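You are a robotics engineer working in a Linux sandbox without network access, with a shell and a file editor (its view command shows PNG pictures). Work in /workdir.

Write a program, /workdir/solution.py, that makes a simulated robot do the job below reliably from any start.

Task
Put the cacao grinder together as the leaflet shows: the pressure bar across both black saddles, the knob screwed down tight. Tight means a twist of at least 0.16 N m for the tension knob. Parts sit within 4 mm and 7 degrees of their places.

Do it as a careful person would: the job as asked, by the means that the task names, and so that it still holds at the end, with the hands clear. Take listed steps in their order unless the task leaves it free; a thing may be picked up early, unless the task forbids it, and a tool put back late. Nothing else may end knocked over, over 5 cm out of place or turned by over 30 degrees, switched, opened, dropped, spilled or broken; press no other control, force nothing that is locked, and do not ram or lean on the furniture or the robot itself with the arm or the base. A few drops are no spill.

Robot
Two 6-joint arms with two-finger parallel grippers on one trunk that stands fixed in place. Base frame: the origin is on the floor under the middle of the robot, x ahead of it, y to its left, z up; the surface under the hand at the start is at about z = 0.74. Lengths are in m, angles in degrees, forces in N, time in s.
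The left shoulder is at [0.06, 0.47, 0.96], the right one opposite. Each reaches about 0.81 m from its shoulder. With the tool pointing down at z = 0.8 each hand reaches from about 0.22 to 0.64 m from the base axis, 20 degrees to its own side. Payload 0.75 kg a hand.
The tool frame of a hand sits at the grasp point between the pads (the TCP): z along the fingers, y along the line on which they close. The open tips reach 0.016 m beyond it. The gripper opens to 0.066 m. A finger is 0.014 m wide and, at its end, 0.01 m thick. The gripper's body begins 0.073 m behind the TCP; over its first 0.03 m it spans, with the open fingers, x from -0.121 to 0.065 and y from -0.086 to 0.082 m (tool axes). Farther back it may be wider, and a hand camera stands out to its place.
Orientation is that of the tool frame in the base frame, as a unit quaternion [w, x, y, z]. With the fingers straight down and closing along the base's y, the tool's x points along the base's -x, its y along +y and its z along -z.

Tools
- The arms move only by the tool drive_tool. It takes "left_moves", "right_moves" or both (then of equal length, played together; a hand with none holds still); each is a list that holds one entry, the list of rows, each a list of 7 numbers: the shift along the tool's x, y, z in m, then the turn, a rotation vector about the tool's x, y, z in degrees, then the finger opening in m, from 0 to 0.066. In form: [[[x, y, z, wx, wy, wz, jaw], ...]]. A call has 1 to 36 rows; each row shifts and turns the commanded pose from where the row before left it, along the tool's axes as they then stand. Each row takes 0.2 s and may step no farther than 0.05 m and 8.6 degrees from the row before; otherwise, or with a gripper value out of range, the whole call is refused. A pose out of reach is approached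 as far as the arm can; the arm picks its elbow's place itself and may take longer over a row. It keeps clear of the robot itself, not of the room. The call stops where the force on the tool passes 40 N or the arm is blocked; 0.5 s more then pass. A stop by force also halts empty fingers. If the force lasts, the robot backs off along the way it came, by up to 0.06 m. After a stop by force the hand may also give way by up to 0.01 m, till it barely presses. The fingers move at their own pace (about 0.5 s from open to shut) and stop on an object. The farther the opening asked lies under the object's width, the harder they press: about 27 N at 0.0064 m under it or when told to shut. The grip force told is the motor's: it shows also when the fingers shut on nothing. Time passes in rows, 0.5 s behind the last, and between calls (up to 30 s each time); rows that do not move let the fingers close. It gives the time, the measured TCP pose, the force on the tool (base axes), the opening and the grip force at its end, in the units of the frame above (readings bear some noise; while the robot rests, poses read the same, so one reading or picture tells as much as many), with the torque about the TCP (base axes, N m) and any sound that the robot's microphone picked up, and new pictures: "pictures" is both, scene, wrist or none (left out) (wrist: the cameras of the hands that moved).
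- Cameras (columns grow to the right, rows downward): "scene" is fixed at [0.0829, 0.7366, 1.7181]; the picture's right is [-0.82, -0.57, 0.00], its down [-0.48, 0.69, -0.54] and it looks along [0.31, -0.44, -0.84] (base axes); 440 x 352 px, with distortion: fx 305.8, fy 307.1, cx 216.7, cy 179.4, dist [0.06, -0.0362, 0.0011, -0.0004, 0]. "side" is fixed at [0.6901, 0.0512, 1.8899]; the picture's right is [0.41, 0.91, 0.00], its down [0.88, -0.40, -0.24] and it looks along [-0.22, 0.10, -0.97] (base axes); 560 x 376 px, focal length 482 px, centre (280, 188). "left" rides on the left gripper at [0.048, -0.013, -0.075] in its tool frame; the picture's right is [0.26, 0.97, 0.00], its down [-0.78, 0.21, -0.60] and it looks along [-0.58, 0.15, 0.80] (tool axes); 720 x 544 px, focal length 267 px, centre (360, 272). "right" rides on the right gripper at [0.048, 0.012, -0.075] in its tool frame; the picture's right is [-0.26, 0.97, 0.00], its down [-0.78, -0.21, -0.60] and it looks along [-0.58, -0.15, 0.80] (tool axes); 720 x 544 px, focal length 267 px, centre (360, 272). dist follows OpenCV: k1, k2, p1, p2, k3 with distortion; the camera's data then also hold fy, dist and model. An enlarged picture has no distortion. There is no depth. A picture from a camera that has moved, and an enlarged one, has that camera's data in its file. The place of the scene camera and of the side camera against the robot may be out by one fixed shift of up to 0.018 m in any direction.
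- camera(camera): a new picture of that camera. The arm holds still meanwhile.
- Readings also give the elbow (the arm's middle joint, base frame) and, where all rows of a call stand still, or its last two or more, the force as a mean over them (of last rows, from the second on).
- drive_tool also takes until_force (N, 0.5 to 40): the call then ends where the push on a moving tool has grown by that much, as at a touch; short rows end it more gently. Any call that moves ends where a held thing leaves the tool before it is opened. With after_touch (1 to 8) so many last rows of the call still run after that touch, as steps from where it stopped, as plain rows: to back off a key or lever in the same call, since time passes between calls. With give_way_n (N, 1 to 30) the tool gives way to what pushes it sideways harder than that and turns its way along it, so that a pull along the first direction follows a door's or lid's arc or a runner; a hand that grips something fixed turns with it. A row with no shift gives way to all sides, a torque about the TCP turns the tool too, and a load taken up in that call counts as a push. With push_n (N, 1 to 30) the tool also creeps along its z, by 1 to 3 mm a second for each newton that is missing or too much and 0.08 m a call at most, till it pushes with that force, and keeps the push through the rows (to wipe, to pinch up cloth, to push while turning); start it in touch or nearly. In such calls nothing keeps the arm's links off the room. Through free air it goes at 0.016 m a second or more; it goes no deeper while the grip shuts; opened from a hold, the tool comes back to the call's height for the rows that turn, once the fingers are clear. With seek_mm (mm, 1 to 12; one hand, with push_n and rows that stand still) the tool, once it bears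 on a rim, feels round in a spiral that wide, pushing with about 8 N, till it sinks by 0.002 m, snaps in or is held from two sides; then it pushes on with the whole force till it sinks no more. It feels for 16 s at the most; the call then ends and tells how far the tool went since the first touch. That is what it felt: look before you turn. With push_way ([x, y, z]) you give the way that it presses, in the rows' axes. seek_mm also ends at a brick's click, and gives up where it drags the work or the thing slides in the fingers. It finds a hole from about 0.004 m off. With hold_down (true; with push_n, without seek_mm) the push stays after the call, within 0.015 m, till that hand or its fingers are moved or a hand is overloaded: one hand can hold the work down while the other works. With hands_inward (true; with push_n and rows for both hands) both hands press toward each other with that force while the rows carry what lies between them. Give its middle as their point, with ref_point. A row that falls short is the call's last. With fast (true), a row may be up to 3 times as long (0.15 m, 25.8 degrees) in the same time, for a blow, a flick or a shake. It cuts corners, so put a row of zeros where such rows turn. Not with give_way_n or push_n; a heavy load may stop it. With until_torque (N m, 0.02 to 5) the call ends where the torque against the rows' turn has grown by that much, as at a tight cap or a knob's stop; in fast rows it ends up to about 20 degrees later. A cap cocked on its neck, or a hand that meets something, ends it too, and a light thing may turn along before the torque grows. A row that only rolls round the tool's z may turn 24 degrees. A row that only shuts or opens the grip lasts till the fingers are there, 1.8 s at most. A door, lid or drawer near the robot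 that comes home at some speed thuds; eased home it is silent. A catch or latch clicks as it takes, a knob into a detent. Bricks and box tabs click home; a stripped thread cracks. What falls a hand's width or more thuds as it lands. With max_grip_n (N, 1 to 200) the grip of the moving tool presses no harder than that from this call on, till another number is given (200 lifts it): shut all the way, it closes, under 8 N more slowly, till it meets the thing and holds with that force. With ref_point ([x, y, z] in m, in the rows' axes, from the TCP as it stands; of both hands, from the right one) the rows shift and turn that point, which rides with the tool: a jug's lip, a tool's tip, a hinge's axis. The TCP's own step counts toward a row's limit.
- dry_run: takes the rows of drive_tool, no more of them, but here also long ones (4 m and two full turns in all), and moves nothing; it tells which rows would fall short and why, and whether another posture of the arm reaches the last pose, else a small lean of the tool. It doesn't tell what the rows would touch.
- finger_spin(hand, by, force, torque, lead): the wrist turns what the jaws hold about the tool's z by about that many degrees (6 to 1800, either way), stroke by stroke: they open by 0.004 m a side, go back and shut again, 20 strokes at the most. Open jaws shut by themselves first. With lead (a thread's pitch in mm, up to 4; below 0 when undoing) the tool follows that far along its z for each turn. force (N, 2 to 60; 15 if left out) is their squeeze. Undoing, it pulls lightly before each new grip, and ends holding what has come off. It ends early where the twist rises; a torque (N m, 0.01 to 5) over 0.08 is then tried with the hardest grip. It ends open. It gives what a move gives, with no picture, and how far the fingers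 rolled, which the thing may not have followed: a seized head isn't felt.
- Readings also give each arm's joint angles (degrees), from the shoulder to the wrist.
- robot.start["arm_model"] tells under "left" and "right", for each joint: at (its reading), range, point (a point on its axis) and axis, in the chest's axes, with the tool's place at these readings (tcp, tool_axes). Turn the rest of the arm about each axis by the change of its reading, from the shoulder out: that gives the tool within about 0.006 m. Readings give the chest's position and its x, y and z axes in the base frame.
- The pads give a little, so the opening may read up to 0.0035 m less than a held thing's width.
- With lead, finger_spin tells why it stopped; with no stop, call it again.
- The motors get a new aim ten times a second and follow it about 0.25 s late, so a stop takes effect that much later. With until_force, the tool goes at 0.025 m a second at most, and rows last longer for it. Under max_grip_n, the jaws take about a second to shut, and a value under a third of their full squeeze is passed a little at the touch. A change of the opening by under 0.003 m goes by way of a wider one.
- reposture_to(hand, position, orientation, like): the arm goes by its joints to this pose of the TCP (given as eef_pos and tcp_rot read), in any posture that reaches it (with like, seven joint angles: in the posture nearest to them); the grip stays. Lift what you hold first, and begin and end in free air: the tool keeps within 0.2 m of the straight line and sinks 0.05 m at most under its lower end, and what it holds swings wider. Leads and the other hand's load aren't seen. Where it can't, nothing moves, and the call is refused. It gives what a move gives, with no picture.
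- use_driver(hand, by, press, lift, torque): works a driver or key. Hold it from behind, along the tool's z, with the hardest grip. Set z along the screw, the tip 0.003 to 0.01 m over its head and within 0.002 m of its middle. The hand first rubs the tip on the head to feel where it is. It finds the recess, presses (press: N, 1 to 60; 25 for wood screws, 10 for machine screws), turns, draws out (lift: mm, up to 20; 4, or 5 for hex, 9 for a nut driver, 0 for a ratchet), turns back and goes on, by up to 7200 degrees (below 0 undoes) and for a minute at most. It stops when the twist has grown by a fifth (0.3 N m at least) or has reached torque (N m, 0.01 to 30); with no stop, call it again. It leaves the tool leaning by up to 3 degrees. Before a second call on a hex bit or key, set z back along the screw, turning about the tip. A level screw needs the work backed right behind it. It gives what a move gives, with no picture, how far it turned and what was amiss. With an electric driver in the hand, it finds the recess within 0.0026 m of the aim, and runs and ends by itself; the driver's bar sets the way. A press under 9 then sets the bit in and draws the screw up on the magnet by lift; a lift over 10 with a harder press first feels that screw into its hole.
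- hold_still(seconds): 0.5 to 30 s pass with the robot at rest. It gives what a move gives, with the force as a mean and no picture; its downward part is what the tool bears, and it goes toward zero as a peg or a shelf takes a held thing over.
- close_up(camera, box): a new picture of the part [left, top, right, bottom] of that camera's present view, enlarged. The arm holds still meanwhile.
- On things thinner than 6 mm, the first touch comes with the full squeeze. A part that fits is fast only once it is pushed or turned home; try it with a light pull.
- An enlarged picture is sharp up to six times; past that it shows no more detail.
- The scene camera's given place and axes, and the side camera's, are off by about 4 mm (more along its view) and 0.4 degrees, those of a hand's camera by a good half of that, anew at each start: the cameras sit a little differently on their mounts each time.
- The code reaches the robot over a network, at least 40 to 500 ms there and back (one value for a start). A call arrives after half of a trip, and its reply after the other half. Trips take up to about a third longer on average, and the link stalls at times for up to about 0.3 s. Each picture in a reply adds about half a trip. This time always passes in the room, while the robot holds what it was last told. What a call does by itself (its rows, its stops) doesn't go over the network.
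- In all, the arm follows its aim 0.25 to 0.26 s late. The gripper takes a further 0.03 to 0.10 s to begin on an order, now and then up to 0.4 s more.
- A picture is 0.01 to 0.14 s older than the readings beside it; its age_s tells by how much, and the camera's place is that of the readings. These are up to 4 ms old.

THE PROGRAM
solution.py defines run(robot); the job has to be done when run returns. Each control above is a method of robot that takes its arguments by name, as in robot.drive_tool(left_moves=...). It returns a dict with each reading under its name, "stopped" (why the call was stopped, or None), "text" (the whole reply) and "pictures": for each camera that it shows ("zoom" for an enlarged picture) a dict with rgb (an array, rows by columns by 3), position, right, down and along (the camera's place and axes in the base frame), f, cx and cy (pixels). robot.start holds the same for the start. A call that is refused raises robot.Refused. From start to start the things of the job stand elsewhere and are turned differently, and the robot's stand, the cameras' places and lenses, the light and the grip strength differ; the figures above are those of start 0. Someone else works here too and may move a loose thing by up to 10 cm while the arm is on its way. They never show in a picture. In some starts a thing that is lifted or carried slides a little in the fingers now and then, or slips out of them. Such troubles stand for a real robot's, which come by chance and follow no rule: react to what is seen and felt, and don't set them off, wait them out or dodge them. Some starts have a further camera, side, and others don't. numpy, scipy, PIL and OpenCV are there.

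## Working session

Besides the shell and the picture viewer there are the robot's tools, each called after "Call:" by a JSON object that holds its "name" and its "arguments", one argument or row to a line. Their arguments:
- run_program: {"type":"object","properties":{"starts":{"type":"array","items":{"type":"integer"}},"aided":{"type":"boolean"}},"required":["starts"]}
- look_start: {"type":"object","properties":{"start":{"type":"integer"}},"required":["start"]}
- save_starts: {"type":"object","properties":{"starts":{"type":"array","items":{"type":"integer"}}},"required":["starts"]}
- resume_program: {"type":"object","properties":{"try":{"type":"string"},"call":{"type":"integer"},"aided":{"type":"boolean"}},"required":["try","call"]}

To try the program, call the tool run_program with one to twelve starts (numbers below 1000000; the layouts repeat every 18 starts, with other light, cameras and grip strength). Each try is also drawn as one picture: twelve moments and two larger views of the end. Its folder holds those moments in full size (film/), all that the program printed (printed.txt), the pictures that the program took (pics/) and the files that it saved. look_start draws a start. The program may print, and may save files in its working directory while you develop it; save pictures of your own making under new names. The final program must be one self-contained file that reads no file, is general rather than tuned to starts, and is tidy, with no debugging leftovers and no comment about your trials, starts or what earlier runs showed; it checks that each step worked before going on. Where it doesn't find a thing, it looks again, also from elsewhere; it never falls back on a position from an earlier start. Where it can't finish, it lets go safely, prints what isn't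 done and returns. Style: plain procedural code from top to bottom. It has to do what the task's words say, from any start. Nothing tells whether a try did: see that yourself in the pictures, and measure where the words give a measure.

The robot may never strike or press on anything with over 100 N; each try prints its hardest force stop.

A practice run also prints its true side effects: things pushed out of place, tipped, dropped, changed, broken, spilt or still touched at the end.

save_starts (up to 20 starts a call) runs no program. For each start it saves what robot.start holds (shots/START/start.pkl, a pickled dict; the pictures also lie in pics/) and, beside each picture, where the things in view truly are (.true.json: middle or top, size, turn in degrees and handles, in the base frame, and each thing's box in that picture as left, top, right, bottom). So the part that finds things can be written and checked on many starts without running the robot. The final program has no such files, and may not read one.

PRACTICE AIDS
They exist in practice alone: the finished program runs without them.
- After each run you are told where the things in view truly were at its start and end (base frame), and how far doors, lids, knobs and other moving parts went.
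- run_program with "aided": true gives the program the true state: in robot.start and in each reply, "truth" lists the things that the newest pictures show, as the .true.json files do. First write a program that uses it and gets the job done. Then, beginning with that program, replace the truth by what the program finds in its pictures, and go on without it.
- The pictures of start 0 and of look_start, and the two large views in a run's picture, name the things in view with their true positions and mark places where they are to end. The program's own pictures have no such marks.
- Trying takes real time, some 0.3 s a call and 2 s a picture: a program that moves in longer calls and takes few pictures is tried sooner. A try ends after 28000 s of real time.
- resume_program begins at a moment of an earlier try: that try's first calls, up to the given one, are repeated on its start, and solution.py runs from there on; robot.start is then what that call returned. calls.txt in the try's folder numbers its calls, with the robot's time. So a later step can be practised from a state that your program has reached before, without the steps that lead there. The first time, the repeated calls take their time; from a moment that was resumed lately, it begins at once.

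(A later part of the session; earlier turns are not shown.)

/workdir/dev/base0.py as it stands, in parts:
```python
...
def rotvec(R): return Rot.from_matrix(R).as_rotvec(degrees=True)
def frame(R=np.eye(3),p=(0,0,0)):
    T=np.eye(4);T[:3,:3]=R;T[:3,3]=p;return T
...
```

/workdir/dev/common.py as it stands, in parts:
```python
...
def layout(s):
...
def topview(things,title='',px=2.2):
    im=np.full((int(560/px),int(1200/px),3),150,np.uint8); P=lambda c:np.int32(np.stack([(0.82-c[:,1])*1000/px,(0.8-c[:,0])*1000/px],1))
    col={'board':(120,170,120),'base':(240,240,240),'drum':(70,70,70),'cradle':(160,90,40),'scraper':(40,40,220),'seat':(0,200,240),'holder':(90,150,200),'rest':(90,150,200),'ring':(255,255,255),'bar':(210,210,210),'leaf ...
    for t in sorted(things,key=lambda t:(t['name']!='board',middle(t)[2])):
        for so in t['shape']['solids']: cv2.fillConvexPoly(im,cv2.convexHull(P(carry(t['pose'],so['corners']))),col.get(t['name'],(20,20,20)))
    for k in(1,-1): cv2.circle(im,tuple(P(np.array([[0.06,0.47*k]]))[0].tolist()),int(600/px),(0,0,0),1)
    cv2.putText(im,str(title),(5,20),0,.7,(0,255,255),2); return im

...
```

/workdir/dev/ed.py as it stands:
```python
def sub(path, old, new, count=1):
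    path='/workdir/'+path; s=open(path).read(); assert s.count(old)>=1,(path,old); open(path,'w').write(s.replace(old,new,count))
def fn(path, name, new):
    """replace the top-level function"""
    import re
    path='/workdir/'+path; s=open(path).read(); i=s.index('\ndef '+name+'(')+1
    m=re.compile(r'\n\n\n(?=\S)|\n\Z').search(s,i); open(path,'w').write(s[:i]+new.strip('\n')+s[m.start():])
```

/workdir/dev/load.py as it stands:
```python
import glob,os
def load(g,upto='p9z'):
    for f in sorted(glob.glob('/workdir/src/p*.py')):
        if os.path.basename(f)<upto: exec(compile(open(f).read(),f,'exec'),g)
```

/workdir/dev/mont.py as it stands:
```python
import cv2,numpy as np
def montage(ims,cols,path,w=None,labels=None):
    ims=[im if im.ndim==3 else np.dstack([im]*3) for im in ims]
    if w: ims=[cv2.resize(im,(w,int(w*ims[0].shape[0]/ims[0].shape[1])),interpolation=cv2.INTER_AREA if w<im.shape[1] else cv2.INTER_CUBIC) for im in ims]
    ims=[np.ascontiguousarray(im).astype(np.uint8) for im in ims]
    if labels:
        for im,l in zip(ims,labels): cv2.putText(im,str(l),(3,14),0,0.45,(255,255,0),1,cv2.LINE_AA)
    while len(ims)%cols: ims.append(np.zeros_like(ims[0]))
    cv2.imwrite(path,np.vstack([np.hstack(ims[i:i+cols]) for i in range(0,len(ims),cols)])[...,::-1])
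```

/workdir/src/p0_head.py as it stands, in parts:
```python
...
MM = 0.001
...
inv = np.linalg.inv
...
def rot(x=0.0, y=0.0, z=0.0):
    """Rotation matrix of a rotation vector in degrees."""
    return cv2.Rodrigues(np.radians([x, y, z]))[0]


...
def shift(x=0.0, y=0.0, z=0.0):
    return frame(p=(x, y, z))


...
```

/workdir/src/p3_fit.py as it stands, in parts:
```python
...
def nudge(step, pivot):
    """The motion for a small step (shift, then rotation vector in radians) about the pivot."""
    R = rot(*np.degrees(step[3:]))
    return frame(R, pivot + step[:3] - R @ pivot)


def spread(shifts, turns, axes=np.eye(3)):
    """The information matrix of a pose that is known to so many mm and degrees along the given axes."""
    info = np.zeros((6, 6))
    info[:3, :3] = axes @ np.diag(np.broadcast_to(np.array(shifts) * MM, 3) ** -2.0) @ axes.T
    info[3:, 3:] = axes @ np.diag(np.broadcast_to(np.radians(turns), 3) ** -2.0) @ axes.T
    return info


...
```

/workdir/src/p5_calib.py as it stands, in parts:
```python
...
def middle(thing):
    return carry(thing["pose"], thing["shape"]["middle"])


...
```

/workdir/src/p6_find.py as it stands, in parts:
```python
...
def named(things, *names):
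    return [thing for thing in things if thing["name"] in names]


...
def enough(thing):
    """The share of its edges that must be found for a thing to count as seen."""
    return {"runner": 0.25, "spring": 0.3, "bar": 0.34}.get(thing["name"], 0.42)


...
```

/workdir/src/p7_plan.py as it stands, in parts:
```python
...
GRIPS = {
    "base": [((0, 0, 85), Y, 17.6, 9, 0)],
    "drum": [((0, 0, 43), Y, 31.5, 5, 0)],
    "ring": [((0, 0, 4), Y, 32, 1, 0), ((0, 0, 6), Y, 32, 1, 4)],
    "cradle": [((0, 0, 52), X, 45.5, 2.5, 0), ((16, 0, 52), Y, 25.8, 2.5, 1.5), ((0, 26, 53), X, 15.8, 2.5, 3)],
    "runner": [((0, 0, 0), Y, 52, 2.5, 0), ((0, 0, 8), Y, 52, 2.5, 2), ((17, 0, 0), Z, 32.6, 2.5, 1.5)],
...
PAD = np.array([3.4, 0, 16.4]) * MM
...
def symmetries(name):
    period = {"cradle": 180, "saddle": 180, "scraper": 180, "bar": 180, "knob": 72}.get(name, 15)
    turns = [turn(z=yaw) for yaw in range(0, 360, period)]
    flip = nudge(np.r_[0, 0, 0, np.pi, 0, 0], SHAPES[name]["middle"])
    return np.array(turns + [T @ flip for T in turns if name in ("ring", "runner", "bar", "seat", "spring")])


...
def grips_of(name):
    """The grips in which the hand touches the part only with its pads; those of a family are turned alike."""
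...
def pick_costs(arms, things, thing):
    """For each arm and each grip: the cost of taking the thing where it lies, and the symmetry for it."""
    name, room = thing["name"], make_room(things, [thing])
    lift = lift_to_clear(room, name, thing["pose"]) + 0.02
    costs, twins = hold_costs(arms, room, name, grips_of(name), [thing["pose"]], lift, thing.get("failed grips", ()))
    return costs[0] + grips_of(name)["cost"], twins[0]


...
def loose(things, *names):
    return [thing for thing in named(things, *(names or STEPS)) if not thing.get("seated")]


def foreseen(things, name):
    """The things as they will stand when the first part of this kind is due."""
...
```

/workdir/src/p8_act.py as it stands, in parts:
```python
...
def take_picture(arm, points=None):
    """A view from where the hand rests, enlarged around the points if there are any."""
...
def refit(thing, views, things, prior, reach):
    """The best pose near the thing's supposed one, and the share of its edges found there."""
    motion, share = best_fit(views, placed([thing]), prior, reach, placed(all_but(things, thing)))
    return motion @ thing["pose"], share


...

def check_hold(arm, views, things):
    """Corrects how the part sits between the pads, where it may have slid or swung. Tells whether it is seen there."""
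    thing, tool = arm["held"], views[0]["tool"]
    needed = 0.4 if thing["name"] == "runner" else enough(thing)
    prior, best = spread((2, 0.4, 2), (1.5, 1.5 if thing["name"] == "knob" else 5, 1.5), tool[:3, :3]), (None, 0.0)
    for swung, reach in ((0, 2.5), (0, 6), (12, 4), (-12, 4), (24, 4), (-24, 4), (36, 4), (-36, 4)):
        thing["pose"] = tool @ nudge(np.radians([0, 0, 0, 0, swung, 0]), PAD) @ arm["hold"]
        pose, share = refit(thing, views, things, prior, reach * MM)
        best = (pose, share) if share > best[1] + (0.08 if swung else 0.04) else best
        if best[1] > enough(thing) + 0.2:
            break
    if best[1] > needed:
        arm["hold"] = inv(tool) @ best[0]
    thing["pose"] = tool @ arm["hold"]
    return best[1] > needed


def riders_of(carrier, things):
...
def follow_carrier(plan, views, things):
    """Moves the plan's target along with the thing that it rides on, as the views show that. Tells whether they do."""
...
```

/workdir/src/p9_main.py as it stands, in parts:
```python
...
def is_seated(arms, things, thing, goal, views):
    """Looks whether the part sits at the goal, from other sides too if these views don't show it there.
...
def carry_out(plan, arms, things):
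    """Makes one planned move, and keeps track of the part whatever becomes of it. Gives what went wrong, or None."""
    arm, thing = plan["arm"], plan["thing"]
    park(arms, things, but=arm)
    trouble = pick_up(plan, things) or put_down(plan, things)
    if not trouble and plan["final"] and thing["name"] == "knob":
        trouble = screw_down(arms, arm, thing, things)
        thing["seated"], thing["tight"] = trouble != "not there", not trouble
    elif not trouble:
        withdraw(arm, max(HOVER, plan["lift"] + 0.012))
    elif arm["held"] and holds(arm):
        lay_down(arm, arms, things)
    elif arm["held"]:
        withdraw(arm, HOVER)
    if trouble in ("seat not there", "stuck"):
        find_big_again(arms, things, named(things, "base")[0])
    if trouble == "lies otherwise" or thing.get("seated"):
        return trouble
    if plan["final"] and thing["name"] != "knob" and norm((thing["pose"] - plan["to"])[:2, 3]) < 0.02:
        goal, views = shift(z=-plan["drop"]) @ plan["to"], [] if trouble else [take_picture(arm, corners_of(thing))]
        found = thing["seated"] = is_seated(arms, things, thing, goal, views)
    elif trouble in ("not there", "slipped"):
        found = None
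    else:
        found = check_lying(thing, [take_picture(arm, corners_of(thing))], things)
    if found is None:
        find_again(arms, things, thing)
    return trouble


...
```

View /workdir/runs/043_start32/pics/000_side.png

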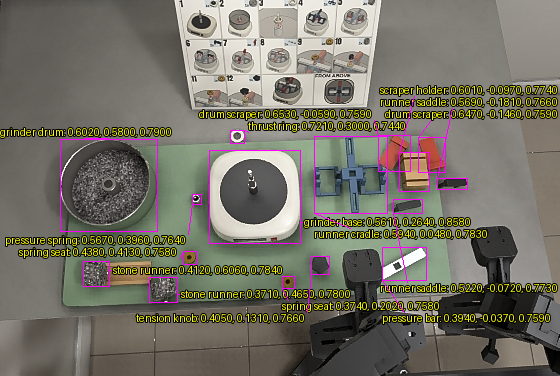

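```bash
cd /workdir; cat dev/t15.py; cat dev/common.py | head -80; grep -E "PLAN|DRAG|dragged|DONE|TROUBLE|PULL" runs/040_start32/log.txt | cut -c1-220 | sed -n 1,60p
```

```text
from common import *
def tilt(T): return round(np.degrees(np.arccos(min(1,-T[2,2]))))*(1 if T[2,0]>0 else -1)
arms,things=layout(14); things=foreseen(things,'scraper'); ims=[]
for x in loose(things,'scraper')[::-1]:
  for k in range(3):
    c=pick_costs(arms,things,x)[0].min(); print('pick',c)
    if c<20: break
    t=time.time(); r=plan_drag(arms,things,x); print(round(time.time()-t,1),'s')
    if r is None: print('none'); break
    arm,tool,way=r; print(arm['hand'],tilt(tool),(carry(inv(x['pose'])@tool,PAD)*1000).round(),(way[[4,8],:2,3]*1000).round().tolist(),rough_joints(arm,tool).round(),clearance_at(make_room(things,[x]),way@tool,hand_points(0)),clearance_at(make_room(things,[x]),way@shift(z=2*MM)@x['pose'],part_points('scraper')))
    x['pose']=way[-1]@x['pose']; ims.append(topview(things,k,2.2))
  x['pose']=seats('scraper',things)[0][0]; x['seated']=True
cv2.imwrite('/tmp/a.png',np.vstack(ims)[...,::-1])
import sys,glob,pickle,json,time,os
os.environ.setdefault('OPENBLAS_NUM_THREADS','1')
sys.path.insert(0,'/workdir/dev')
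from mont import montage
def _load(g,upto='q'):
    for f in sorted(glob.glob('/workdir/src/p*.py')):
        if os.path.basename(f)<upto: exec(compile(open(f).read(),f,'exec'),g)
_load(globals())
np.set_printoptions(precision=3,suppress=True,linewidth=200)
def draw(view,scene,blockers=(),im=None,col=(255,0,255),most=1500,r=1):
    im=view['rgb'].copy() if im is None else im
    P,t,o,ol=seen_edges(view,scene,list(blockers)+view.get('blockers',[]),most)
    for u,k in zip(project(view,P),ol): cv2.circle(im,(int(u[0]*16),int(u[1]*16)),int(r*12),col if k else (0,255,255),-1,cv2.LINE_AA,4)
    return im
def survey(s):
    f=sorted(glob.glob(f'/workdir/runs/*_start{s}/survey.pkl'))[0]
    V,E,T=pickle.load(open(f,'rb'))
    arms={h:{'hand':h,'side':1 if h=='left' else -1,'errors':USUAL_ERRORS.copy(),'eye':E[h],'load':0.0} for h in E}
    views=[]
    for i,(h,q,o,p) in enumerate(V):
        sv=lambda p:solve(arms[h]['side'],make_view(p)['pose']@inv(E[h]))
        arms[h]['q']=q+sv(p)-sv(V[i-i%3][3]); arms[h]['opening']=o; views.append(hand_view(arms[h],p))
    for a in arms.values():
        own=[v for v in views[::3] if v['arm'] is a]; find_fingers(a,own)
        for v in views: place_view(v)
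        balance_colours(a,own)
    return arms,views
sys.path.insert(0,'/workdir')
def truth(s):
    T={}
    for f in glob.glob(f'/workdir/shots/{s%18}/pics/*.true.json'):
        for t in json.load(open(f))['things']: T[(t['name'],tuple(t['centre']))]=t
    return sorted(T.values(),key=lambda t:t['name'])
def big_truth(s):
    T={t['name'].split()[-1]:t for t in truth(s)}
    return [{'name':n,'shape':SHAPES[n],'pose':frame(rot(z=T[n]['yaw']),(*T[n]['centre'][:2],0.754))} for n in('base','drum','cradle')]

def calibrated(s):
    arms,views=survey(s); E,P=pickle.load(open(f'/workdir/dev/cal/{s}.pkl','rb')); things=big_truth(s)+[make_thing('board',None)]
    for h in arms: arms[h]['errors']=E[h]
    for t,T in zip(things,P): t['pose']=T
    for v in views: place_view(v)
    return arms,views,things

def small_truth(s,things):
    T0=big_truth(s); A=np.array([t['pose'][:2,3] for t in T0]); B=np.array([t['pose'][:2,3] for t in things[:3]])
    a,b=A-A.mean(0),B-B.mean(0); th=np.degrees(np.arctan2((a[:,0]*b[:,1]-a[:,1]*b[:,0]).sum(),(a*b).sum())); R=rot(z=th)
    M=frame(R,np.r_[B.mean(0),0]-R@np.r_[A.mean(0),0])
    return [(t['name'].split()[-1],carry(M,t['centre']),t) for t in truth(s) if t['name'].split()[-1] in('ring','seat','spring','knob','runner','saddle','scraper','bar','holder','rest')]

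def layout(s):
    E,P=pickle.load(open(f'/workdir/dev/cal/{s}.pkl','rb'))
    arms=[{'hand':h,'side':1 if h=='left' else -1,'errors':E[h],'load':0.0} for h in('left','right')]
    things=[{'name':n,'pose':T,'shape':sh or SHAPES[n]} for n,T,sh in pickle.load(open(f'/workdir/dev/cal/things{s}.pkl','rb'))]
    TR=small_truth(s,things); b=named(things,'board')[0]
    things=[x for x in things if x['name'] not in('spring','runner') or min(norm(middle(x)-c) for n,c,t in TR if n==x['name'])<0.012]
    for n,c,t in TR:
        if min([norm(middle(x)-c) for x in named(things,n)],default=9)>0.015:
            R=rot(z=t['yaw'])@(rot(y=90) if n=='runner' else np.eye(3)); things.append(make_thing(n,frame(R,c-R@SHAPES[n]['middle'])))
    for x in things:
        if x['name'] in GRIPS and x['name'] not in('drum','cradle'):
            sh=x['shape']; R=x['pose'][:3,:3]; N=ConvexHull(sh['corners']).equations[:,:3]@R.T; n=N[N[:,2].argmin()]
            if n[2]<-0.99: R=swing(n,-UP)@R
            low=carry(x['pose'],sh['corners']); sf=surface_at(b,low[low[:,2].argmin()])
            if abs(low[:,2].min()-sf)<0.005: x['pose']=resting(sh,R,middle(x),sf)
            if x['name']=='bar': x['pose']=resting(sh,swing(R[:,2],UP*np.sign(R[2,2]))@R,middle(x),surface_at(b,middle(x)))
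            low=carry(x['pose'],sh['corners']); x['pose']=shift(z=max(0,(surface_at(b,low)-low[:,2]).max()))@x['pose']
    return arms,things

def case(path):
    V,things,more=pickle.load(open(glob.glob('/workdir/runs/'+path+'*')[0],'rb'))
    for t in things: t.setdefault('shape',SHAPES.get(t['name']))
    views=[{**v,'rgb':cv2.imdecode(v['jpg'],1),'blurred':{},'blockers':[(fingers(round(v['opening']/MM),1.0),v['tool'])]} for v in V]
    return views,things,more
def d6(T,p=None):
    p=np.zeros(3) if p is None else p
    return f'{((carry(T,p)-p)*1000).round(1)} {rotvec(T).round(1)}'
def rectify(view,T,z,xs,ys,px=0.1):
    X,Y=np.meshgrid(np.arange(*xs,px),np.arange(*ys,px)); P=carry(T,np.dstack([X,Y,0*X+z])*MM); u=project(view,P).astype(np.float32)
    im=cv2.remap(view['rgb'],u[...,0],u[...,1],cv2.INTER_CUBIC)
[91 133] PULL [-65.   0.   0.] -52
[111 197] PLAN ring left 10.3 relay tilt -38 -38 w 32 from [725. 295. 744.] to [375.  78. 758.] cpu 141
[133 245] DONE ring   [374, 83, 758, 0, 175.0]
[133 245] PLAN drum left 5.1 final tilt 45 45 w 32 from [609. 576. 790.] to [501. 268. 868.] cpu 153
[178 326] DONE drum  seated [497, 271, 864, 0, 141.0]
[178 326] PLAN ring left 0.7 final tilt 0 0 w 32 from [376.  79. 758.] to [501. 268. 888.] cpu 158
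[217 383] DONE ring  seated [497, 271, 882, 0, -153.0]
[217 383] PLAN cradle left 2.9 final tilt 45 45 w 46 from [595.  43. 784.] to [501. 267. 875.] cpu 162
[261 442] DONE cradle  seated [497, 271, 874, 0, -90.0]
[261 442] PLAN runner left 0.5 final tilt -10 -8 w 52 from [378. 462. 780.] to [500. 217. 865.] cpu 168
[292 494] DONE runner  seated [498, 221, 866, 9, -90.0]
[292 494] PLAN runner left 1.1 final tilt -10 -8 w 52 from [419. 605. 780.] to [501. 319. 867.] cpu 172
[319 545] TROUBLE runner askew in the hand  [539, 506, 780, 22, 180.0]
[319 545] PLAN runner left 0.9 final tilt -10 -8 w 52 from [546. 502. 780.] to [501. 319. 867.] cpu 180
[347 586] DONE runner  seated [496, 322, 866, 33, 91.0]
[347 586] PLAN saddle left 5.4 final tilt 45 45 w 16 from [522. -77. 773.] to [500. 318. 890.] cpu 187
[393 658] DONE saddle  seated [496, 323, 889, 1, 92.0]
[393 658] PLAN saddle right 6.4 relay tilt -40 -23 w 16 from [ 569. -187.  765.] to [360.  78. 773.] cpu 195
[416 698] DONE saddle   [361, 83, 773, 0, 91.0]
[416 698] PLAN saddle left 0.4 final tilt 0 0 w 16 from [363.  79. 773.] to [502. 217. 890.] cpu 196
[450 745] DONE saddle  seated [499, 221, 889, 3, 91.0]
[450 745] DRAG PLAN scraper [653. -65. 759.] ('right', -40, array([-4.,  5.,  8.]), [[-28.0, 28.0], [-63.0, 48.0]])
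[471 783]   dragged True [ 53.8 -23.   -1.3] [ 1.8 -2.6  0. ] [1.0, -0.5, 8.6] t: 782.6 | left_eef_pos: [0.3002, 0.4695, 1.0998] | left_tcp_rot: [0.001, 0.001, 1.0, 0.001] | left_wrist_force: [2.2, 0.0, 0.4] | left_mean 
[475 787] DRAGGED True [649. -50. 759.] [649, -43, 759, 85, 52.0]
[475 787] DRAG PLAN scraper [649. -50. 759.] ('right', -40, array([-10.,   5.,  11.]), [[-28.0, 28.0], [-63.0, 48.0]])
[486 812]   dragged True [ 37.8 -13.3  -1.1] [ 2.3 -3.9 -2. ] [19.6, 2.9, 7.7] t: 812.2 | left_eef_pos: [0.3004, 0.4697, 1.1004] | left_tcp_rot: [0.002, 0.001, 1.0, 0.001] | left_wrist_force: [0.6, -0.7, 0.5] | left_mean
[490 817] DRAGGED False [625. -15. 759.] [652, -37, 759, 85, 52.0]
[501 835] DRAG PLAN scraper [ 647. -152.  759.] ('right', -25, array([15.,  9., 69.]), [[-28.0, -28.0], [-63.0, -8.0]])
[517 880]   dragged True [ 29.3  -7.5 -26.2] [ 1.9 -4.2 -1.3] [17.2, -2.2, 9.7] t: 879.8 | left_eef_pos: [0.301, 0.4696, 1.0993] | left_tcp_rot: [-0.002, -0.001, 1.0, 0.0] | left_wrist_force: [2.4, -0.1, 1.4] | left_mean
[521 884] DRAGGED False [ 610. -169.  759.] [641, -167, 760, 87, 178.0]
[529 894] PLAN scraper right 11.3 relay tilt 27 28 w 14 from [ 640. -174.  760.] to [493.   0. 774.] cpu 232
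[550 933] DONE scraper   [496, 4, 774, 87, -179.0]
[550 933] PLAN scraper left 3.3 final tilt -42 45 w 14 from [497.  -1. 774.] to [438. 267. 882.] cpu 234
[604 1046] DONE scraper   [435, 274, 881, 0, -2.0]
[604 1046] PLAN scraper left 1.6 final tilt 7 7 w 42 from [439. 272. 880.] to [438. 267. 880.] cpu 243
[661 1125] DONE scraper   [437, 269, 845, 85, -2.0]
[661 1125] DRAG PLAN scraper [652. -43. 759.] ('right', 40, array([-1.,  5.,  2.]), [[-35.0, 20.0], [-69.0, 40.0]])
[694 1184]   dragged True [17.8 10.3  7.5] [ 3.2 -4.  -0. ] [14.8, 12.9, 7.7] t: 1184.4 | left_eef_pos: [0.3005, 0.47, 1.0999] | left_tcp_rot: [0.0, 0.002, 1.0, 0.0] | left_wrist_force: [1.8, -0.4, 0.0] | left_mean force
[698 1189] DRAGGED True [591.   1. 759.] [591, 7, 759, 85, 53.0]
[698 1189] PLAN scraper left 16.7 relay tilt -34 -34 w 36 from [591.   1. 759.] to [553. 584. 759.] cpu 263
[729 1244] DONE scraper   [548, 588, 759, 85, -149.0]
```

```bash
cd /workdir/dev; cat > t16.py <<'E'
from common import *
def tilt(T): return round(np.degrees(np.arccos(min(1,-T[2,2]))))*(1 if T[2,0]>0 else -1)
arms,things=layout(14); things=foreseen(things,'scraper')
h=named(things,'holder')[0]; print(middle(h),rotvec(h['pose']),np.ptp(h['shape']['corners'],axis=0))
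for x in loose(things,'scraper'):
    c=pick_costs(arms,things,x)[0]; print('with',middle(x),c.min(1))
    c,tw=pick_costs(arms,[t for t in things if t is not h],x); print('without',c.min(1),[ (round(c[1,i],1),round(grips_of('scraper')['width'][i]*1000),tilt(x['pose']@symmetries('scraper')[tw[1,i]]@grips_of('scraper')['pose'][i])) for i in np.argsort(c[1])[:8]])
    for d in (0.04,):
      for hd in range(0,360,45):
        T2=[{**h,'pose':frame(p=rot(z=hd)@X*d)@h['pose']} if t is h else t for t in things]
        print(' moved',hd,pick_costs(arms,T2,x)[0].min().round(1),end=';')
    print()
E
python t16.py; cat ../src/p2_parts.py | head -64
```

```text
[ 0.602 -0.104  0.774] [ 0.     0.    88.637] [0.05  0.077 0.04 ]
with [ 0.654 -0.066  0.759] [inf inf]
without [inf inf] [(np.float64(inf), 42, -94), (np.float64(inf), 42, -94), (np.float64(inf), 42, -94), (np.float64(inf), 42, -94), (np.float64(inf), 42, -94), (np.float64(inf), 42, -94), (np.float64(inf), 42, -87), (np.float64(inf), 42, -87)]
 moved 0 inf; moved 45 inf; moved 90 inf; moved 135 inf; moved 180 inf; moved 225 inf; moved 270 inf; moved 315 inf;
with [ 0.648 -0.153  0.759] [inf inf]
without [  inf 0.776] [(np.float64(0.8), 42, 26), (np.float64(0.9), 42, 33), (np.float64(0.9), 42, -33), (np.float64(1.0), 42, -26), (np.float64(1.0), 42, -41), (np.float64(1.1), 42, 41), (np.float64(1.5), 42, 26), (np.float64(1.6), 42, 33)]
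 moved 0 10.8; moved 45 0.8; moved 90 0.8; moved 135 1.0; moved 180 7.7; moved 225 12.2; moved 270 inf; moved 315 inf;


# ---------------------------------------------------------------- the parts and the hand
# In the grinder's frame x runs along the runners' axles, the front looks along -y and z = 0 is its foot.

def square(half, z0, z1, bevel=0.0):
    return block((-half, half), (-half, half), (z0, z1), bevel)


def base_shape():
    angle = np.radians(np.arange(0, 360, 9))
    outline = np.stack([np.cos(angle), np.sin(angle)], 1)
    outline /= norm(outline, 3.7, axis=1, keepdims=True)
    body = hull([(*point * half, z) for half, z in ((99.9, 4.7), (98.3, 45), (96.8, 60.2), (89, 67.5))
                 for point in outline], smooth=True)
    return model(body, rod(72, 67.5, 72), *SHAFT["solids"])


def cradle_shape():
    solids = [pierced(block((-22.75, 22.75), (-12.9, 12.9), (40.6, 59), 0.35), square(7.46, 40.6, 59))]
    for s in (1, -1):
        solids.append(pierced(block((-7.9, 7.9), (s * 12.9, s * 86), (47, 58.9), 0.35),
                              block((-2.95, 2.95), (s * 43.86, s * 81.55), (47, 58.9))))
        for xs in ((s * 23.6, s * 32.45), (s * 68.9, s * 77.6)):
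            foot = ((33.94, 0), (33.94, 8.75), (16.97, 15.8))
            prong = ((4.54, 15.8), (16.97, 15.8), (11.95, 41), (6.38, 41), (4.54, 37.8))
            solids.append(hull([(x, k * y, z) for x in xs for k in (1, -1) for y, z in foot], 0.35))
            solids += [hull([(x, k * y, z) for x in xs for y, z in prong], 0.35) for k in (1, -1)]
        solids += [block((s * 32.45, s * 68.9), (k * 28.4, k * 33.94), (0, 8.4), 0.35) for k in (1, -1)]
    return model(*solids)


def finger(side, opening, grown=0.0):
    """The two solids of a finger in the tool frame, the opening in mm."""
    layers = (((-1.6, 8.4), (0, 1.8), 16.4 + grown), ((-19.9, 18.4), (5.2, 25.4), -34.6), ((-26, 30), (6, 29), -47),
              ((-28, 30), (7, 29), -57), ((-23, 21), (8, 29), -73))
    return [hull([(x + i * grown, side * (opening / 2 + y + j * grown), z) for xs, ys, z in part
                  for i, x in zip((-1, 1), xs) for j, y in zip((-1, 1), ys)]) for part in (layers[:2], layers[1:])]


SHAFT = model(rod(8.8, 72, 122.8), square(5.9, 122.8, 164.5), square(4.4, 164.5, 166.5), rod(3.85, 166.5, 206.3),
              rod(2.95, 206.3, 208))
SHAPES = {
    "base": base_shape(),
    "drum": model(pierced(rod(95, 0, 71.6), rod(93.3, 0, 71.6)), pierced(rod(93.3, 0, 13.2), rod(9.3, 0, 13.2)),
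                  pierced(rod(15.75, 13.2, 48.8), rod(9.3, 13.2, 48.8)), pierced(rod(15.15, 48.8, 50), rod(9.3, 48.8, 50))),
    "ring": model(pierced(rod(16, 0, 8), rod(9, 1, 7), rod(9.9, 0, 8))),
    "cradle": cradle_shape(),
    "runner": model(rod(26, -16.3, 16.3, 2), rod(4, -26.5, 26.5, 0.8)),
    "saddle": model(block((-26.6, 26.6), (-7.9, 7.9), (26.5, 38), 0.8),
                    *[block((s * 18.65, s * 26.65), (-4, 4), (0, 26.5), 0.6) for s in (1, -1)]),
    "scraper": model(block((-21, 21), (-6.8, 6.8), (62.1, 78), 1.2), block((-18.2, 18.2), (-2, 2), (0, 62.1), 0.5)),
    "bar": model(pierced(hull([(x, k * y, z) for x in (-68, 68) for k in (1, -1) for y, z in ((10.25, 0), (11, 0.75), (11, 9.25), (10.25, 10))]),
                         square(6.3, 1.3, 8.7), square(7.6, 0, 10))),
    "seat": model(pierced(rod(13, 0, 8), rod(4.4, 0.8, 7.2), rod(5.2, 0, 8))),
    "spring": model(pierced(rod(9.2, 0, 20, 1), rod(6.8, 0, 20))),
    "knob": model(star(17.8, 1.75, 5, 12.5, 25, 1.7), rod(9.9, 0, 12.5)),
    "board": model(block((-420, 420), (-180, 180), (-14, 0), 1.5)),
    "holder": model(block((-25, 25), (-38.5, 38.5), (0, 40))),
    "rest": model(block((-70, 70), (-24, 24), (0, 9))),
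}
HAND_BODY = [block((-30, 20), (-84, 82), (-103, -74)), block((40, 64), (-24, 24), (-92, -68)),
             block((-41, -30), (-30, 30), (-103, -85)), block((-119, -78), (-23, 23), (-130, -95)),
             block((-78, -30), (-18, 18), (-125, -103)), block((-42, 28), (-30, 30), (-230, -103))]
```

```bash
cd /workdir; cat src/p4_arm.py | sed -n 95,239p; grep -E "^ *(46[5-9]|47[01]|48[3-6]|69[0-4]) " runs/040_start32/calls.txt | cut -c1-200
```

```text
    q = rough_joints(arm, T)
    return None if np.isnan(q).any() else q - arm["errors"][6:12] * gravity_torque(arm, q)


def read_pose(arm, reply):
    w, x, y, z = reply[arm["hand"] + "_tcp_rot"]
    return frame(Rotation.from_quat([x, y, z, w]).as_matrix(), reply[arm["hand"] + "_eef_pos"])


def take_readings(arm, reply):
    """Keeps the reply, and its joint angles made finer by its reading of the tool's pose."""
    q, read = np.delete(np.array(reply[arm["hand"] + "_joint angles"], float), 2), read_pose(arm, reply)
    reckoned = chain(arm["side"], q)[-1]
    miss = np.r_[read[:3, 3] - reckoned[:3, 3], rotvec(read @ inv(reckoned))]
    weight = np.repeat([1 / (0.1 * MM), 1 / 0.04], 3)
    slopes = np.vstack([jacobian(arm["side"], q, read[:3, 3]) * weight[:, None], np.eye(6) / 0.035])
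    arm["reply"], arm["opening"] = reply, reply[arm["hand"] + "_gripper_width"]
    arm["q"] = q + np.linalg.lstsq(slopes, np.r_[miss * weight, np.zeros(6)], rcond=None)[0]


def make_arm(robot, hand):
    arm = {"robot": robot, "hand": hand, "side": 1 if hand == "left" else -1, "errors": USUAL_ERRORS, "load": 0.0,
           "jaw": OPEN, "held": None, "way": np.zeros(6), "habit": np.zeros((3, 6)),
           "lens": make_view(robot.start["pictures"][hand])}
    take_readings(arm, robot.start)
    arm["aim"], arm["command"] = arm["q"], chain(arm["side"], arm["q"])[-1]
    arm["eye"] = inv(arm["command"]) @ arm["lens"]["pose"]
    return arm


def send(arm, aims, pace=1.0, rest=0, **options):
    """Runs the motors' aim through these joint angles. Tells whether it got through without a stop."""
    poses, last = [], arm["aim"]
    for aim in aims:
        count = 1
        while True:
            steps = [chain(arm["side"], q)[-1] for q in np.linspace(last, aim, count + 1)]
            longest = max(max(np.array(gap(a, b)) / [0.045, 8.0]) for a, b in zip(steps, steps[1:])) / pace
            if longest <= 1:
                break
            count = max(count + 1, int(count * longest))
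        poses, last = poses + steps[1:], aim
    poses += [poses[-1] if poses else arm["command"]] * max(rest, not poses)
    moves = [inv(a) @ b for a, b in zip([arm["command"]] + poses, poses)]
    rows = [[float(x) for x in (*move[:3, 3], *rotvec(move), arm["jaw"])] for move in moves]
    arm["aim"], arm["command"] = last, poses[-1]
    for first in range(0, len(rows), 36):
        take_readings(arm, arm["robot"].drive_tool(**{arm["hand"] + "_moves": [rows[first:first + 36]]}, **options))
        if arm["reply"]["stopped"]:
            sync(arm, arm["q"])
            return False
    return True


def order(arm, aim):
    """Gives the motors their aim by an absolute order, after which the robot's commanded pose is known exactly."""
    T = chain(arm["side"], aim)[-1]
    x, y, z, w = Rotation.from_matrix(T[:3, :3]).as_quat().tolist()
    try:
        take_readings(arm, arm["robot"].reposture_to(hand=arm["hand"], position=T[:3, 3].tolist(), orientation=[w, x, y, z],
                                                     like=np.insert(aim, 2, 0).tolist()))
        arm["aim"], arm["command"] = aim, T
    except arm["robot"].Refused:
        pass


def sync(arm, q):
    """Goes to these joint angles from a commanded pose that isn't known, as after a stop."""
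    arm["aim"], arm["command"], arm["way"] = arm["q"], chain(arm["side"], arm["q"])[-1], np.zeros(6)
    order(arm, q + lead(arm, q, 0))


def lead(arm, q, way):
    """How far the motors' aim must lie from q for each joint to get there, moving this way (0: at rest)."""
    torque = gravity_torque(arm, q)
    sag = SAG * torque + (LOAD_SAG * (torque - gravity_torque({**arm, "load": 0.0}, q)) if arm["load"] > 0.05 else 0)
    habit = arm["habit"][1] + np.where(way > 0, way * arm["habit"][2], -way * arm["habit"][0])
    return way * (FRICTION + FRICTION_GROWTH * np.abs(torque)) - sag + habit


def overloaded(arm, q):
    """Whether the shoulder can only hold or lower the arm here, but not raise it."""
    return gravity_torque(arm, q)[1] > SHOULDER_LIFT


def learn(arm, before):
    """Improves the lead by how far from their aim the joints have come to rest, or have stayed stuck."""
    surprise = np.clip(arm["aim"] - arm["q"] - lead(arm, arm["q"], arm["way"]), -0.6, 0.6)
    surprise *= ((arm["q"] - before) * arm["way"] > 0.2) | (surprise * arm["way"] > 0)
    arm["habit"] = arm["habit"] + surprise * np.array([0.45 * (arm["way"] < 0), [0.15] * 6, 0.45 * (arm["way"] > 0)])


def follow(arm, path, pace=1.0, rest=0, free=True, **options):
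    """Moves the joints through these readings, leading each by its friction."""
    aims, before, last = [], arm["q"], arm["q"]
    for q in path:
        arm["way"] = np.where(np.abs(q - last) > 0.05, np.sign(q - last), 0)
        aims.append(q + lead(arm, q, arm["way"]))
        before, last = last, q
    through = send(arm, aims, pace, rest, **options)
    if through and free:
        learn(arm, before)
    return through


def offset(arm, T, point):
    """The shift of this point of the tool, and the turn, that would take the tool to T."""
    now = tool_pose(arm)
    return np.r_[carry(T, point) - carry(now, point), rotvec(T @ inv(now))]


def correct(arm, miss, point, tolerance):
    """Makes up for the miss in one go, with the joints that do it most surely; the others stay stuck in their friction."""
    slopes = jacobian(arm["side"], arm["q"], carry(tool_pose(arm), point)) / tolerance[:, None]
    best, heavy = (np.inf, np.zeros(6)), overloaded(arm, arm["q"])
    for used in itertools.product((0, 1), repeat=6):
        step = np.linalg.solve((slopes * used).T @ (slopes * used) + np.eye(6), (slopes * used).T @ (miss / tolerance))
        turning_back = np.sign(step) != arm["way"]
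        scatter = used * SCATTER * (1 + 0.7 * turning_back)
        cost = norm(miss / tolerance - slopes @ step) ** 2 + norm(slopes * scatter) ** 2
        if any(used) and not (heavy and step[1] < 0) and cost < best[0]:
            best = cost, step
    step = best[1]
    way = np.sign(step.round(6))
    fresh = arm["q"] + step + lead(arm, arm["q"], way * 0.9)
    aim = np.where((way == arm["way"]) & (way != 0), arm["aim"] + step, fresh)
    arm["way"] = way
    return send(arm, np.linspace(arm["aim"], aim, 3)[1:])


def push(arm):
    """How hard the hand pushes down; the joints' friction alone accounts for up to about 8 N."""
    return arm["reply"][arm["hand"] + "_wrist_force"][2] + 9.81 * arm["load"]


def settle(arm, T, point, within=0.5 * MM, height=1.5 * MM, tries=6, yaw=0.7):
    """Corrects by the readings until this point of the tool is where T puts it, or bears on something.

    Gives the distance left."""
    tolerance = np.array([within, within, height, 1.0, 1.0, yaw]) * 0.5
    for _ in range(tries):
        miss = offset(arm, T, point)
        if norm(miss / tolerance) < 2.2 or miss[2] < 0 and push(arm) > 16 or not correct(arm, miss, point, tolerance):
            break
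    return norm(offset(arm, T, point)[:2])
465 770.7 s drive_tool
466 772.0 s drive_tool
467 773.0 s drive_tool
468 774.1 s drive_tool
469 777.0 s drive_tool
470 781.5 s drive_tool
471 782.6 s drive_tool
483 802.0 s drive_tool
484 803.2 s drive_tool
485 811.2 s drive_tool
486 812.2 s drive_tool
690 1173.7 s drive_tool
691 1174.9 s drive_tool
692 1176.0 s drive_tool
693 1177.1 s drive_tool
694 1184.4 s drive_tool
```

```bash
cd /workdir; grep -E "^\[(45[1-9]|46[0-9]|47[0-9]|48[0-9]) " runs/040_start32/log.txt | cut -c1-260; cat dev/driver.py | head -30; cat dev/build.py
```

```text
[452 753]   travel left True [ 1.   0.1 -1.7] [ 0.1  0.1 -0. ] q [  0. -22. 105.  -0.  97.   0.]
[454 758]   order moved [ -3.5  -2.9 -13.3]
[454 758]   travel right True [-0.5  0.5 -6.6] [-0.3  0.3  0.4] q [ 42.  62.  40. -25.  46.  16.]
[455 758]   crept [-0.1 -0.7 -0.6]
[455 758]   lying scraper [-0.1 -0.9 -0.4] [-0. -0. -0.] vs flat [-0.  -0.  -0.4] [ 0. -0.  0.] 0.85
[456 760]    vert z 793.4 [1.6 1.2 4.5] F [-5.3, -4.6, 3.5] w 0.0 lag [-0.1 -0.6  0.  -0.1 -0.9  0.1]
[458 762]   settle [1.6 1.2 4.5] -> [ 0.8 -0.4  2.4] [-0.2  0.1 -0.2] 2
[459 764]    vert z 778.9 [-0.3  1.   0.1] F [-9.9, -8.5, 3.5] w 0.0 lag [-0.1 -0.5 -0.7 -0.6 -0.4  0.5]
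[465 771]   settle [-0.3  1.   1.6] -> [1.5 1.7 3.5] [1.1 0.1 0.3] 6
[466 772]    vert z 793.4 [ 0.3 -1.7 -4.1] F [7.4, 6.6, -6.2] w 0.0 lag [ 0.1 -3.6  0.2 -0.5 -0.2  0.6]
[468 774]   settle [ 0.3 -1.7 -4.1] -> [ 3.7  1.  10.9] [ 0.4  0.1 -0.4] 2
[469 777]    vert z 778.9 [-0.1  0.1 -1.2] F [-16.9, -15.2, 5.3] w 0.0 lag [-0.  -0.5 -0.9 -0.4 -0.2  0.3]
[469 777]   settle [-0.1  0.1  0.3] -> [-0.1  0.1  0.3] [0.2 0.  0.2] 0
[471 783]   dragged True [ 53.8 -23.   -1.3] [ 1.8 -2.6  0. ] [1.0, -0.5, 8.6] t: 782.6 | left_eef_pos: [0.3002, 0.4695, 1.0998] | left_tcp_rot: [0.001, 0.001, 1.0, 0.001] | left_wrist_force: [2.2, 0.0, 0.4] | left_mean force: [1.38, 0.13, -0.06] | left_torque
[473 786]    vert z 832.4 [ 1.1 -0.3 -0.4] F [-3.1, -4.0, -6.2] w 0.0 lag [-0.  -3.8  0.2 -0.4 -0.5  0. ]
[474 787]   jaw 66.0 66.2 0.1
[475 787]   lying scraper [ 5.1 -9.  -0.2] [ 0. -0. -1.] vs flat [-0.   0.  -0.2] [-0.  0. -0.] 0.81
[475 787] DRAGGED True [649. -50. 759.] [649, -43, 759, 85, 52.0]
[475 787] CHECKPOINT 475 {'step': 7}
[475 787] DRAG PLAN scraper [649. -50. 759.] ('right', -40, array([-10.,   5.,  11.]), [[-28.0, 28.0], [-63.0, 48.0]])
[477 795]   travel right True [ 2.3 -0.9 -0.9] [ 0.1 -0.3 -0.4] q [ 41.  59.  46. -19.  38.   4.]
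[478 795]   lying scraper [-0.2  0.2 -0.2] [0.  0.  0.1] vs flat [ 0.  -0.  -0.2] [0. 0. 0.] 0.84
[479 798]    vert z 793.8 [ 0.9 -0.8  1.4] F [-12.6, -11.2, 3.0] w 0.1 lag [-0.  -0.4 -0.7  0.2 -0.3 -0.2]
[479 798]   settle [ 0.9 -0.8  1.4] -> [ 0.9 -0.8  1.4] [ 0.2 -0.3 -0.1] 0
[480 799]    vert z 779.3 [ 0.5 -0.8  2.2] F [-2.6, -1.9, 4.4] w 0.1 lag [-0.   0.  -1.2  0.4  0.1 -0.4]
[484 803]   settle [ 0.5 -0.8  3.7] -> [ 0.1  0.1 -0.3] [ 0.4 -0.3  0.1] 4
[486 812]   dragged True [ 37.8 -13.3  -1.1] [ 2.3 -3.9 -2. ] [19.6, 2.9, 7.7] t: 812.2 | left_eef_pos: [0.3004, 0.4697, 1.1004] | left_tcp_rot: [0.002, 0.001, 1.0, 0.001] | left_wrist_force: [0.6, -0.7, 0.5] | left_mean force: [0.49, 0.03, -0.15] | left_torqu
[487 813]   order moved [ 0.3 -1.   0.1]
[488 815]    vert z 832.1 [0.9 1.4 6.9] F [12.0, 13.1, -5.3] w 0.1 lag [-0.1 -2.7 -1.2  0.   0.6 -0.4]
[489 817]   jaw 66.0 66.1 0.0
import sys; sys.path.insert(0,'/workdir/dev')
from load import load; load(globals()); exec(open('/workdir/dev/harness.py').read())
FROM=None
real_run=run
def run(robot):
    robot=Proxy(robot)
    if FROM:
        arms,things,more=restore(robot,FROM)
        work(arms,things)
    else: real_run(robot)
    import resource; log('END cpu',round(time.process_time()),'rss',resource.getrusage(0).ru_maxrss//1024)
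"""build.py [dev]: writes /workdir/solution.py from src (with the logging harness appended for dev)."""
import sys,glob
s=''.join(open(f).read() for f in sorted(glob.glob('/workdir/src/p*.py')))
if sys.argv[1:]==['dev']:
    h=open('/workdir/dev/harness.py').read(); i,j=h.index('def restore('),h.index('def tilt(')
    s+='\n\n'+h[:i]+h[j:]+'''
real_run=run
def run(robot):
    real_run(Proxy(robot))
    import resource; log('END cpu',round(time.process_time()),'rss',resource.getrusage(0).ru_maxrss//1024)
'''
open('/workdir/solution.py','w').write(s); compile(s,'solution.py','exec'); print(len(s.split('\n')),'lines')
```

```bash
cd /workdir/dev; grep -hE "DRAG|dragged" ../runs/040_start{37,46,50}/log.txt | cut -c1-130; sed -n '/def topview/,/^def /p' common.py; cat > t16.py <<'E'
from common import *
def tilt(T): return round(np.degrees(np.arccos(min(1,-T[2,2]))))*(1 if T[2,0]>0 else -1)
GRIPS['scraper']+=[((x,5.3,70),Z,16,1,5) for x in (0,12,-12)]
arms,things=layout(14); things=foreseen(things,'scraper')
h=named(things,'holder')[0]; G=grips_of('scraper'); print(len(G['width']),(G['width']==0.016).sum())
for x in loose(things,'scraper'):
  print(middle(x),'axis',x['pose'][:3,2])
  for T in (things,[t for t in things if t is not h]):
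    c,tw=pick_costs(arms,T,x); print(c.min(1),[ (float(round(c[1,i],1)),round(G['width'][i]*1000),tilt(x['pose']@symmetries('scraper')[tw[1,i]]@G['pose'][i])) for i in np.argsort(c[1])[:6]])
cv2.imwrite('/tmp/a.png',topview(things,0,2.2)[...,::-1])
E
python t16.py
```

```text
[604 1152] DRAG PLAN scraper [ 530. -271.  750.] ('right', 15, array([-7.,  3., 64.]), [[-20.0, -35.0], [-20.0, -35.0]])
[608 1194] DRAGGED False [ 530. -273.  754.] [526, -268, 754, 90, 76.0]
[671 1118] DRAG PLAN bar [ 363. -157.  758.] ('right', -15, array([ 38., -12.,  11.]), [[-40.0, 0.0], [-60.0, -35.0]])
[681 1172]   dragged True [ 8.  10.8  2.4] [ 2.4 -1.8 -0.1] [7.9, 11.4, 9.0] t: 1172.0 | left_eef_pos: [0.3015, 0.4703, 1.0995] | 
[685 1176] DRAGGED False [ 311. -182.  759.] [311, -186, 759, 0, -82.0]
[529 816] DRAG PLAN scraper [654. -66. 759.] ('right', -45, array([6., 5., 8.]), [[-28.0, 28.0], [-63.0, 48.0]])
[546 848]   dragged True [ 53.2 -30.3   1.2] [ 1.1 -3.  -1.2] [6.9, -4.1, 7.3] t: 848.5 | left_eef_pos: [0.301, 0.4698, 1.0997] | 
[550 853] DRAGGED False [656. -64. 759.] [655, -56, 759, 85, 51.0]
[559 862] DRAG PLAN scraper [ 647. -153.  759.] ('right', -25, array([15.,  9., 69.]), [[-28.0, -28.0], [-63.0, -8.0]])
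[569 895]   dragged True [ 33.8  -7.5 -23.5] [ 1.9 -4.7 -1.3] [19.6, -2.3, 8.4] t: 895.4 | left_eef_pos: [0.3003, 0.4697, 1.1005] 
[573 900] DRAGGED False [ 616. -170.  759.] [643, -165, 760, 87, 178.0]
[638 1002] DRAG PLAN scraper [655. -64. 759.] ('right', -45, array([4., 5., 9.]), [[-28.0, 28.0], [-68.0, 28.0]])
[643 1015] DRAGGED False [656. -64. 759.] [655, -56, 759, 85, 51.0]
[652 1024] DRAG PLAN scraper [655. -64. 759.] ('right', -45, array([5., 5., 9.]), [[-28.0, 28.0], [-68.0, 28.0]])
[655 1035] DRAGGED False [655. -64. 759.] [655, -56, 759, 85, 51.0]
[665 1044] DRAG PLAN scraper [655. -64. 759.] ('right', -45, array([4., 5., 9.]), [[-28.0, 28.0], [-68.0, 28.0]])
[668 1055] DRAGGED False [656. -64. 759.] [655, -56, 759, 85, 51.0]
[676 1064] DRAG PLAN scraper [655. -64. 759.] ('right', -45, array([5., 5., 8.]), [[-28.0, 28.0], [-68.0, 28.0]])
[679 1074] DRAGGED False [656. -64. 759.] [655, -56, 759, 85, 51.0]
[688 1083] DRAG PLAN scraper [656. -64. 759.] ('right', -45, array([4., 5., 9.]), [[-28.0, 28.0], [-63.0, 48.0]])
[711 1119]   dragged True [ 54.7 -31.2   1.3] [ 1.1 -3.2 -0.4] [11.3, 5.9, 7.8] t: 1118.8 | left_eef_pos: [0.2999, 0.4699, 1.1005]
[715 1123] DRAGGED False [656. -63. 759.] [655, -55, 759, 85, 51.0]
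[725 1132] DRAG PLAN scraper [656. -63. 759.] ('right', -45, array([4., 5., 9.]), [[-28.0, 28.0], [-68.0, 28.0]])
[728 1142] DRAGGED False [655. -63. 759.] [655, -55, 759, 85, 51.0]
def topview(things,title='',px=2.2):
    im=np.full((int(560/px),int(1200/px),3),150,np.uint8); P=lambda c:np.int32(np.stack([(0.82-c[:,1])*1000/px,(0.8-c[:,0])*1000/px],1))
    col={'board':(120,170,120),'base':(240,240,240),'drum':(70,70,70),'cradle':(160,90,40),'scraper':(40,40,220),'seat':(0,200,240),'holder':(90,150,200),'rest':(90,150,200),'ring':(255,255,255),'bar':(210,210,210),'leaflet':(200,230,230),'runner':(110,90,110),'spring':(255,0,255)}
    for t in sorted(things,key=lambda t:(t['name']!='board',middle(t)[2])):
        for so in t['shape']['solids']: cv2.fillConvexPoly(im,cv2.convexHull(P(carry(t['pose'],so['corners']))),col.get(t['name'],(20,20,20)))
    for k in(1,-1): cv2.circle(im,tuple(P(np.array([[0.06,0.47*k]]))[0].tolist()),int(600/px),(0,0,0),1)
    cv2.putText(im,str(title),(5,20),0,.7,(0,255,255),2); return im

def looks(run,*calls):
3570 172
[ 0.654 -0.066  0.759] axis [ 0.794 -0.603  0.077]
[inf inf] [(inf, 42, -94), (inf, 42, -94), (inf, 42, -94), (inf, 42, -94), (inf, 42, -94), (inf, 42, -94)]
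[  inf 9.761] [(9.8, 16, 45), (10.1, 16, -45), (11.5, 16, 45), (12.2, 16, 38), (inf, 16, -9), (inf, 16, -9)]
[ 0.648 -0.153  0.759] axis [-0.984 -0.159  0.077]
[inf inf] [(inf, 42, -94), (inf, 42, -94), (inf, 42, -94), (inf, 42, -94), (inf, 42, -94), (inf, 42, -94)]
[  inf 0.776] [(0.8, 42, 26), (0.9, 42, 33), (0.9, 42, -33), (1.0, 42, -26), (1.0, 42, -41), (1.1, 42, 41)]
```

View /tmp/a.png

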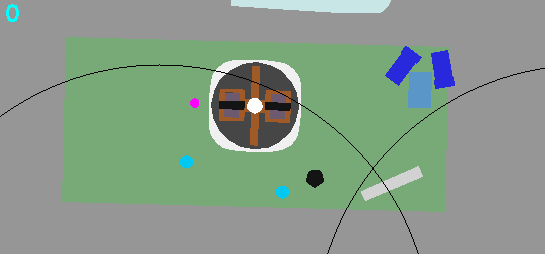

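```bash
cd /workdir; cp -r src bak/src_ctx12; cat dev/ed.py; python - <<'E'
import sys; sys.path.insert(0,'dev')
from ed import *
fn('src/p8_act.py','check_hold','''def check_hold(arm, views, things):
    """Corrects how the part sits between the pads, where it may have slid or swung. Tells whether it is seen there."""
    thing, tool, found = arm["held"], views[0]["tool"], []
    needed, unlikely = (0.4, 0.08) if thing["name"] == "runner" else (enough(thing), 0.18)
    prior = spread((2, 0.4, 2), (1.5, 1.5 if thing["name"] == "knob" else 5, 1.5), tool[:3, :3])
    for swung, reach in ((0, 2.5), (0, 6), (12, 4), (-12, 4), (24, 4), (-24, 4), (36, 4), (-36, 4)):
        thing["pose"] = tool @ nudge(np.radians([0, 0, 0, 0, swung, 0]), PAD) @ arm["hold"]
        pose, share = refit(thing, views, things, prior, reach * MM)
        found.append((share - (unlikely if swung else 0.04 * len(found)), share, pose))
        if found[-1][0] > enough(thing) + 0.12:
            break
    _, share, pose = max(found, key=lambda option: option[0])
    if share > needed:
        arm["hold"] = inv(tool) @ pose
    thing["pose"] = tool @ arm["hold"]
    return share > needed
''')
sub('src/p9_main.py','''        found = thing["seated"] = is_seated(arms, things, thing, goal, views)
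''','''        found = is_seated(arms, things, thing, goal, views)
        if found is False and views and follow_carrier(plan, views + [take_picture(arm)], things):
            found = is_seated(arms, things, thing, shift(z=-plan["drop"]) @ plan["to"], views)
        thing["seated"] = found
''')
E
grep -n "def enough" -A8 src/p6_find.py; ls runs/040_start32/cp runs/040_start46/cp
```

```text
def sub(path, old, new, count=1):
    path='/workdir/'+path; s=open(path).read(); assert s.count(old)>=1,(path,old); open(path,'w').write(s.replace(old,new,count))
def fn(path, name, new):
    """replace the top-level function"""
    import re
    path='/workdir/'+path; s=open(path).read(); i=s.index('\ndef '+name+'(')+1
    m=re.compile(r'\n\n\n(?=\S)|\n\Z').search(s,i); open(path,'w').write(s[:i]+new.strip('\n')+s[m.start():])
393:def enough(thing):
394-    """The share of its edges that must be found for a thing to count as seen."""
395-    return {"runner": 0.25, "spring": 0.3, "bar": 0.34}.get(thing["name"], 0.42)
396-
397-
398-def overlap(thing, other):
399-    """Whether the two take up the same room, by a good part of the smaller one."""
400-    small, big = sorted((thing, other), key=lambda one: one["shape"]["reach"])
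401-    points = carry(inv(big["pose"]) @ small["pose"], (small["shape"]["corners"] + small["shape"]["middle"]) / 2)
runs/040_start32/cp:
133.pkl
178.pkl
217.pkl
261.pkl
292.pkl
347.pkl
393.pkl
450.pkl
475.pkl
501.pkl
661.pkl
91.pkl

runs/040_start46/cp:
188.pkl
233.pkl
288.pkl
381.pkl
411.pkl
465.pkl
493.pkl
548.pkl
587.pkl
671.pkl
736.pkl
765.pkl
795.pkl
825.pkl
92.pkl
```

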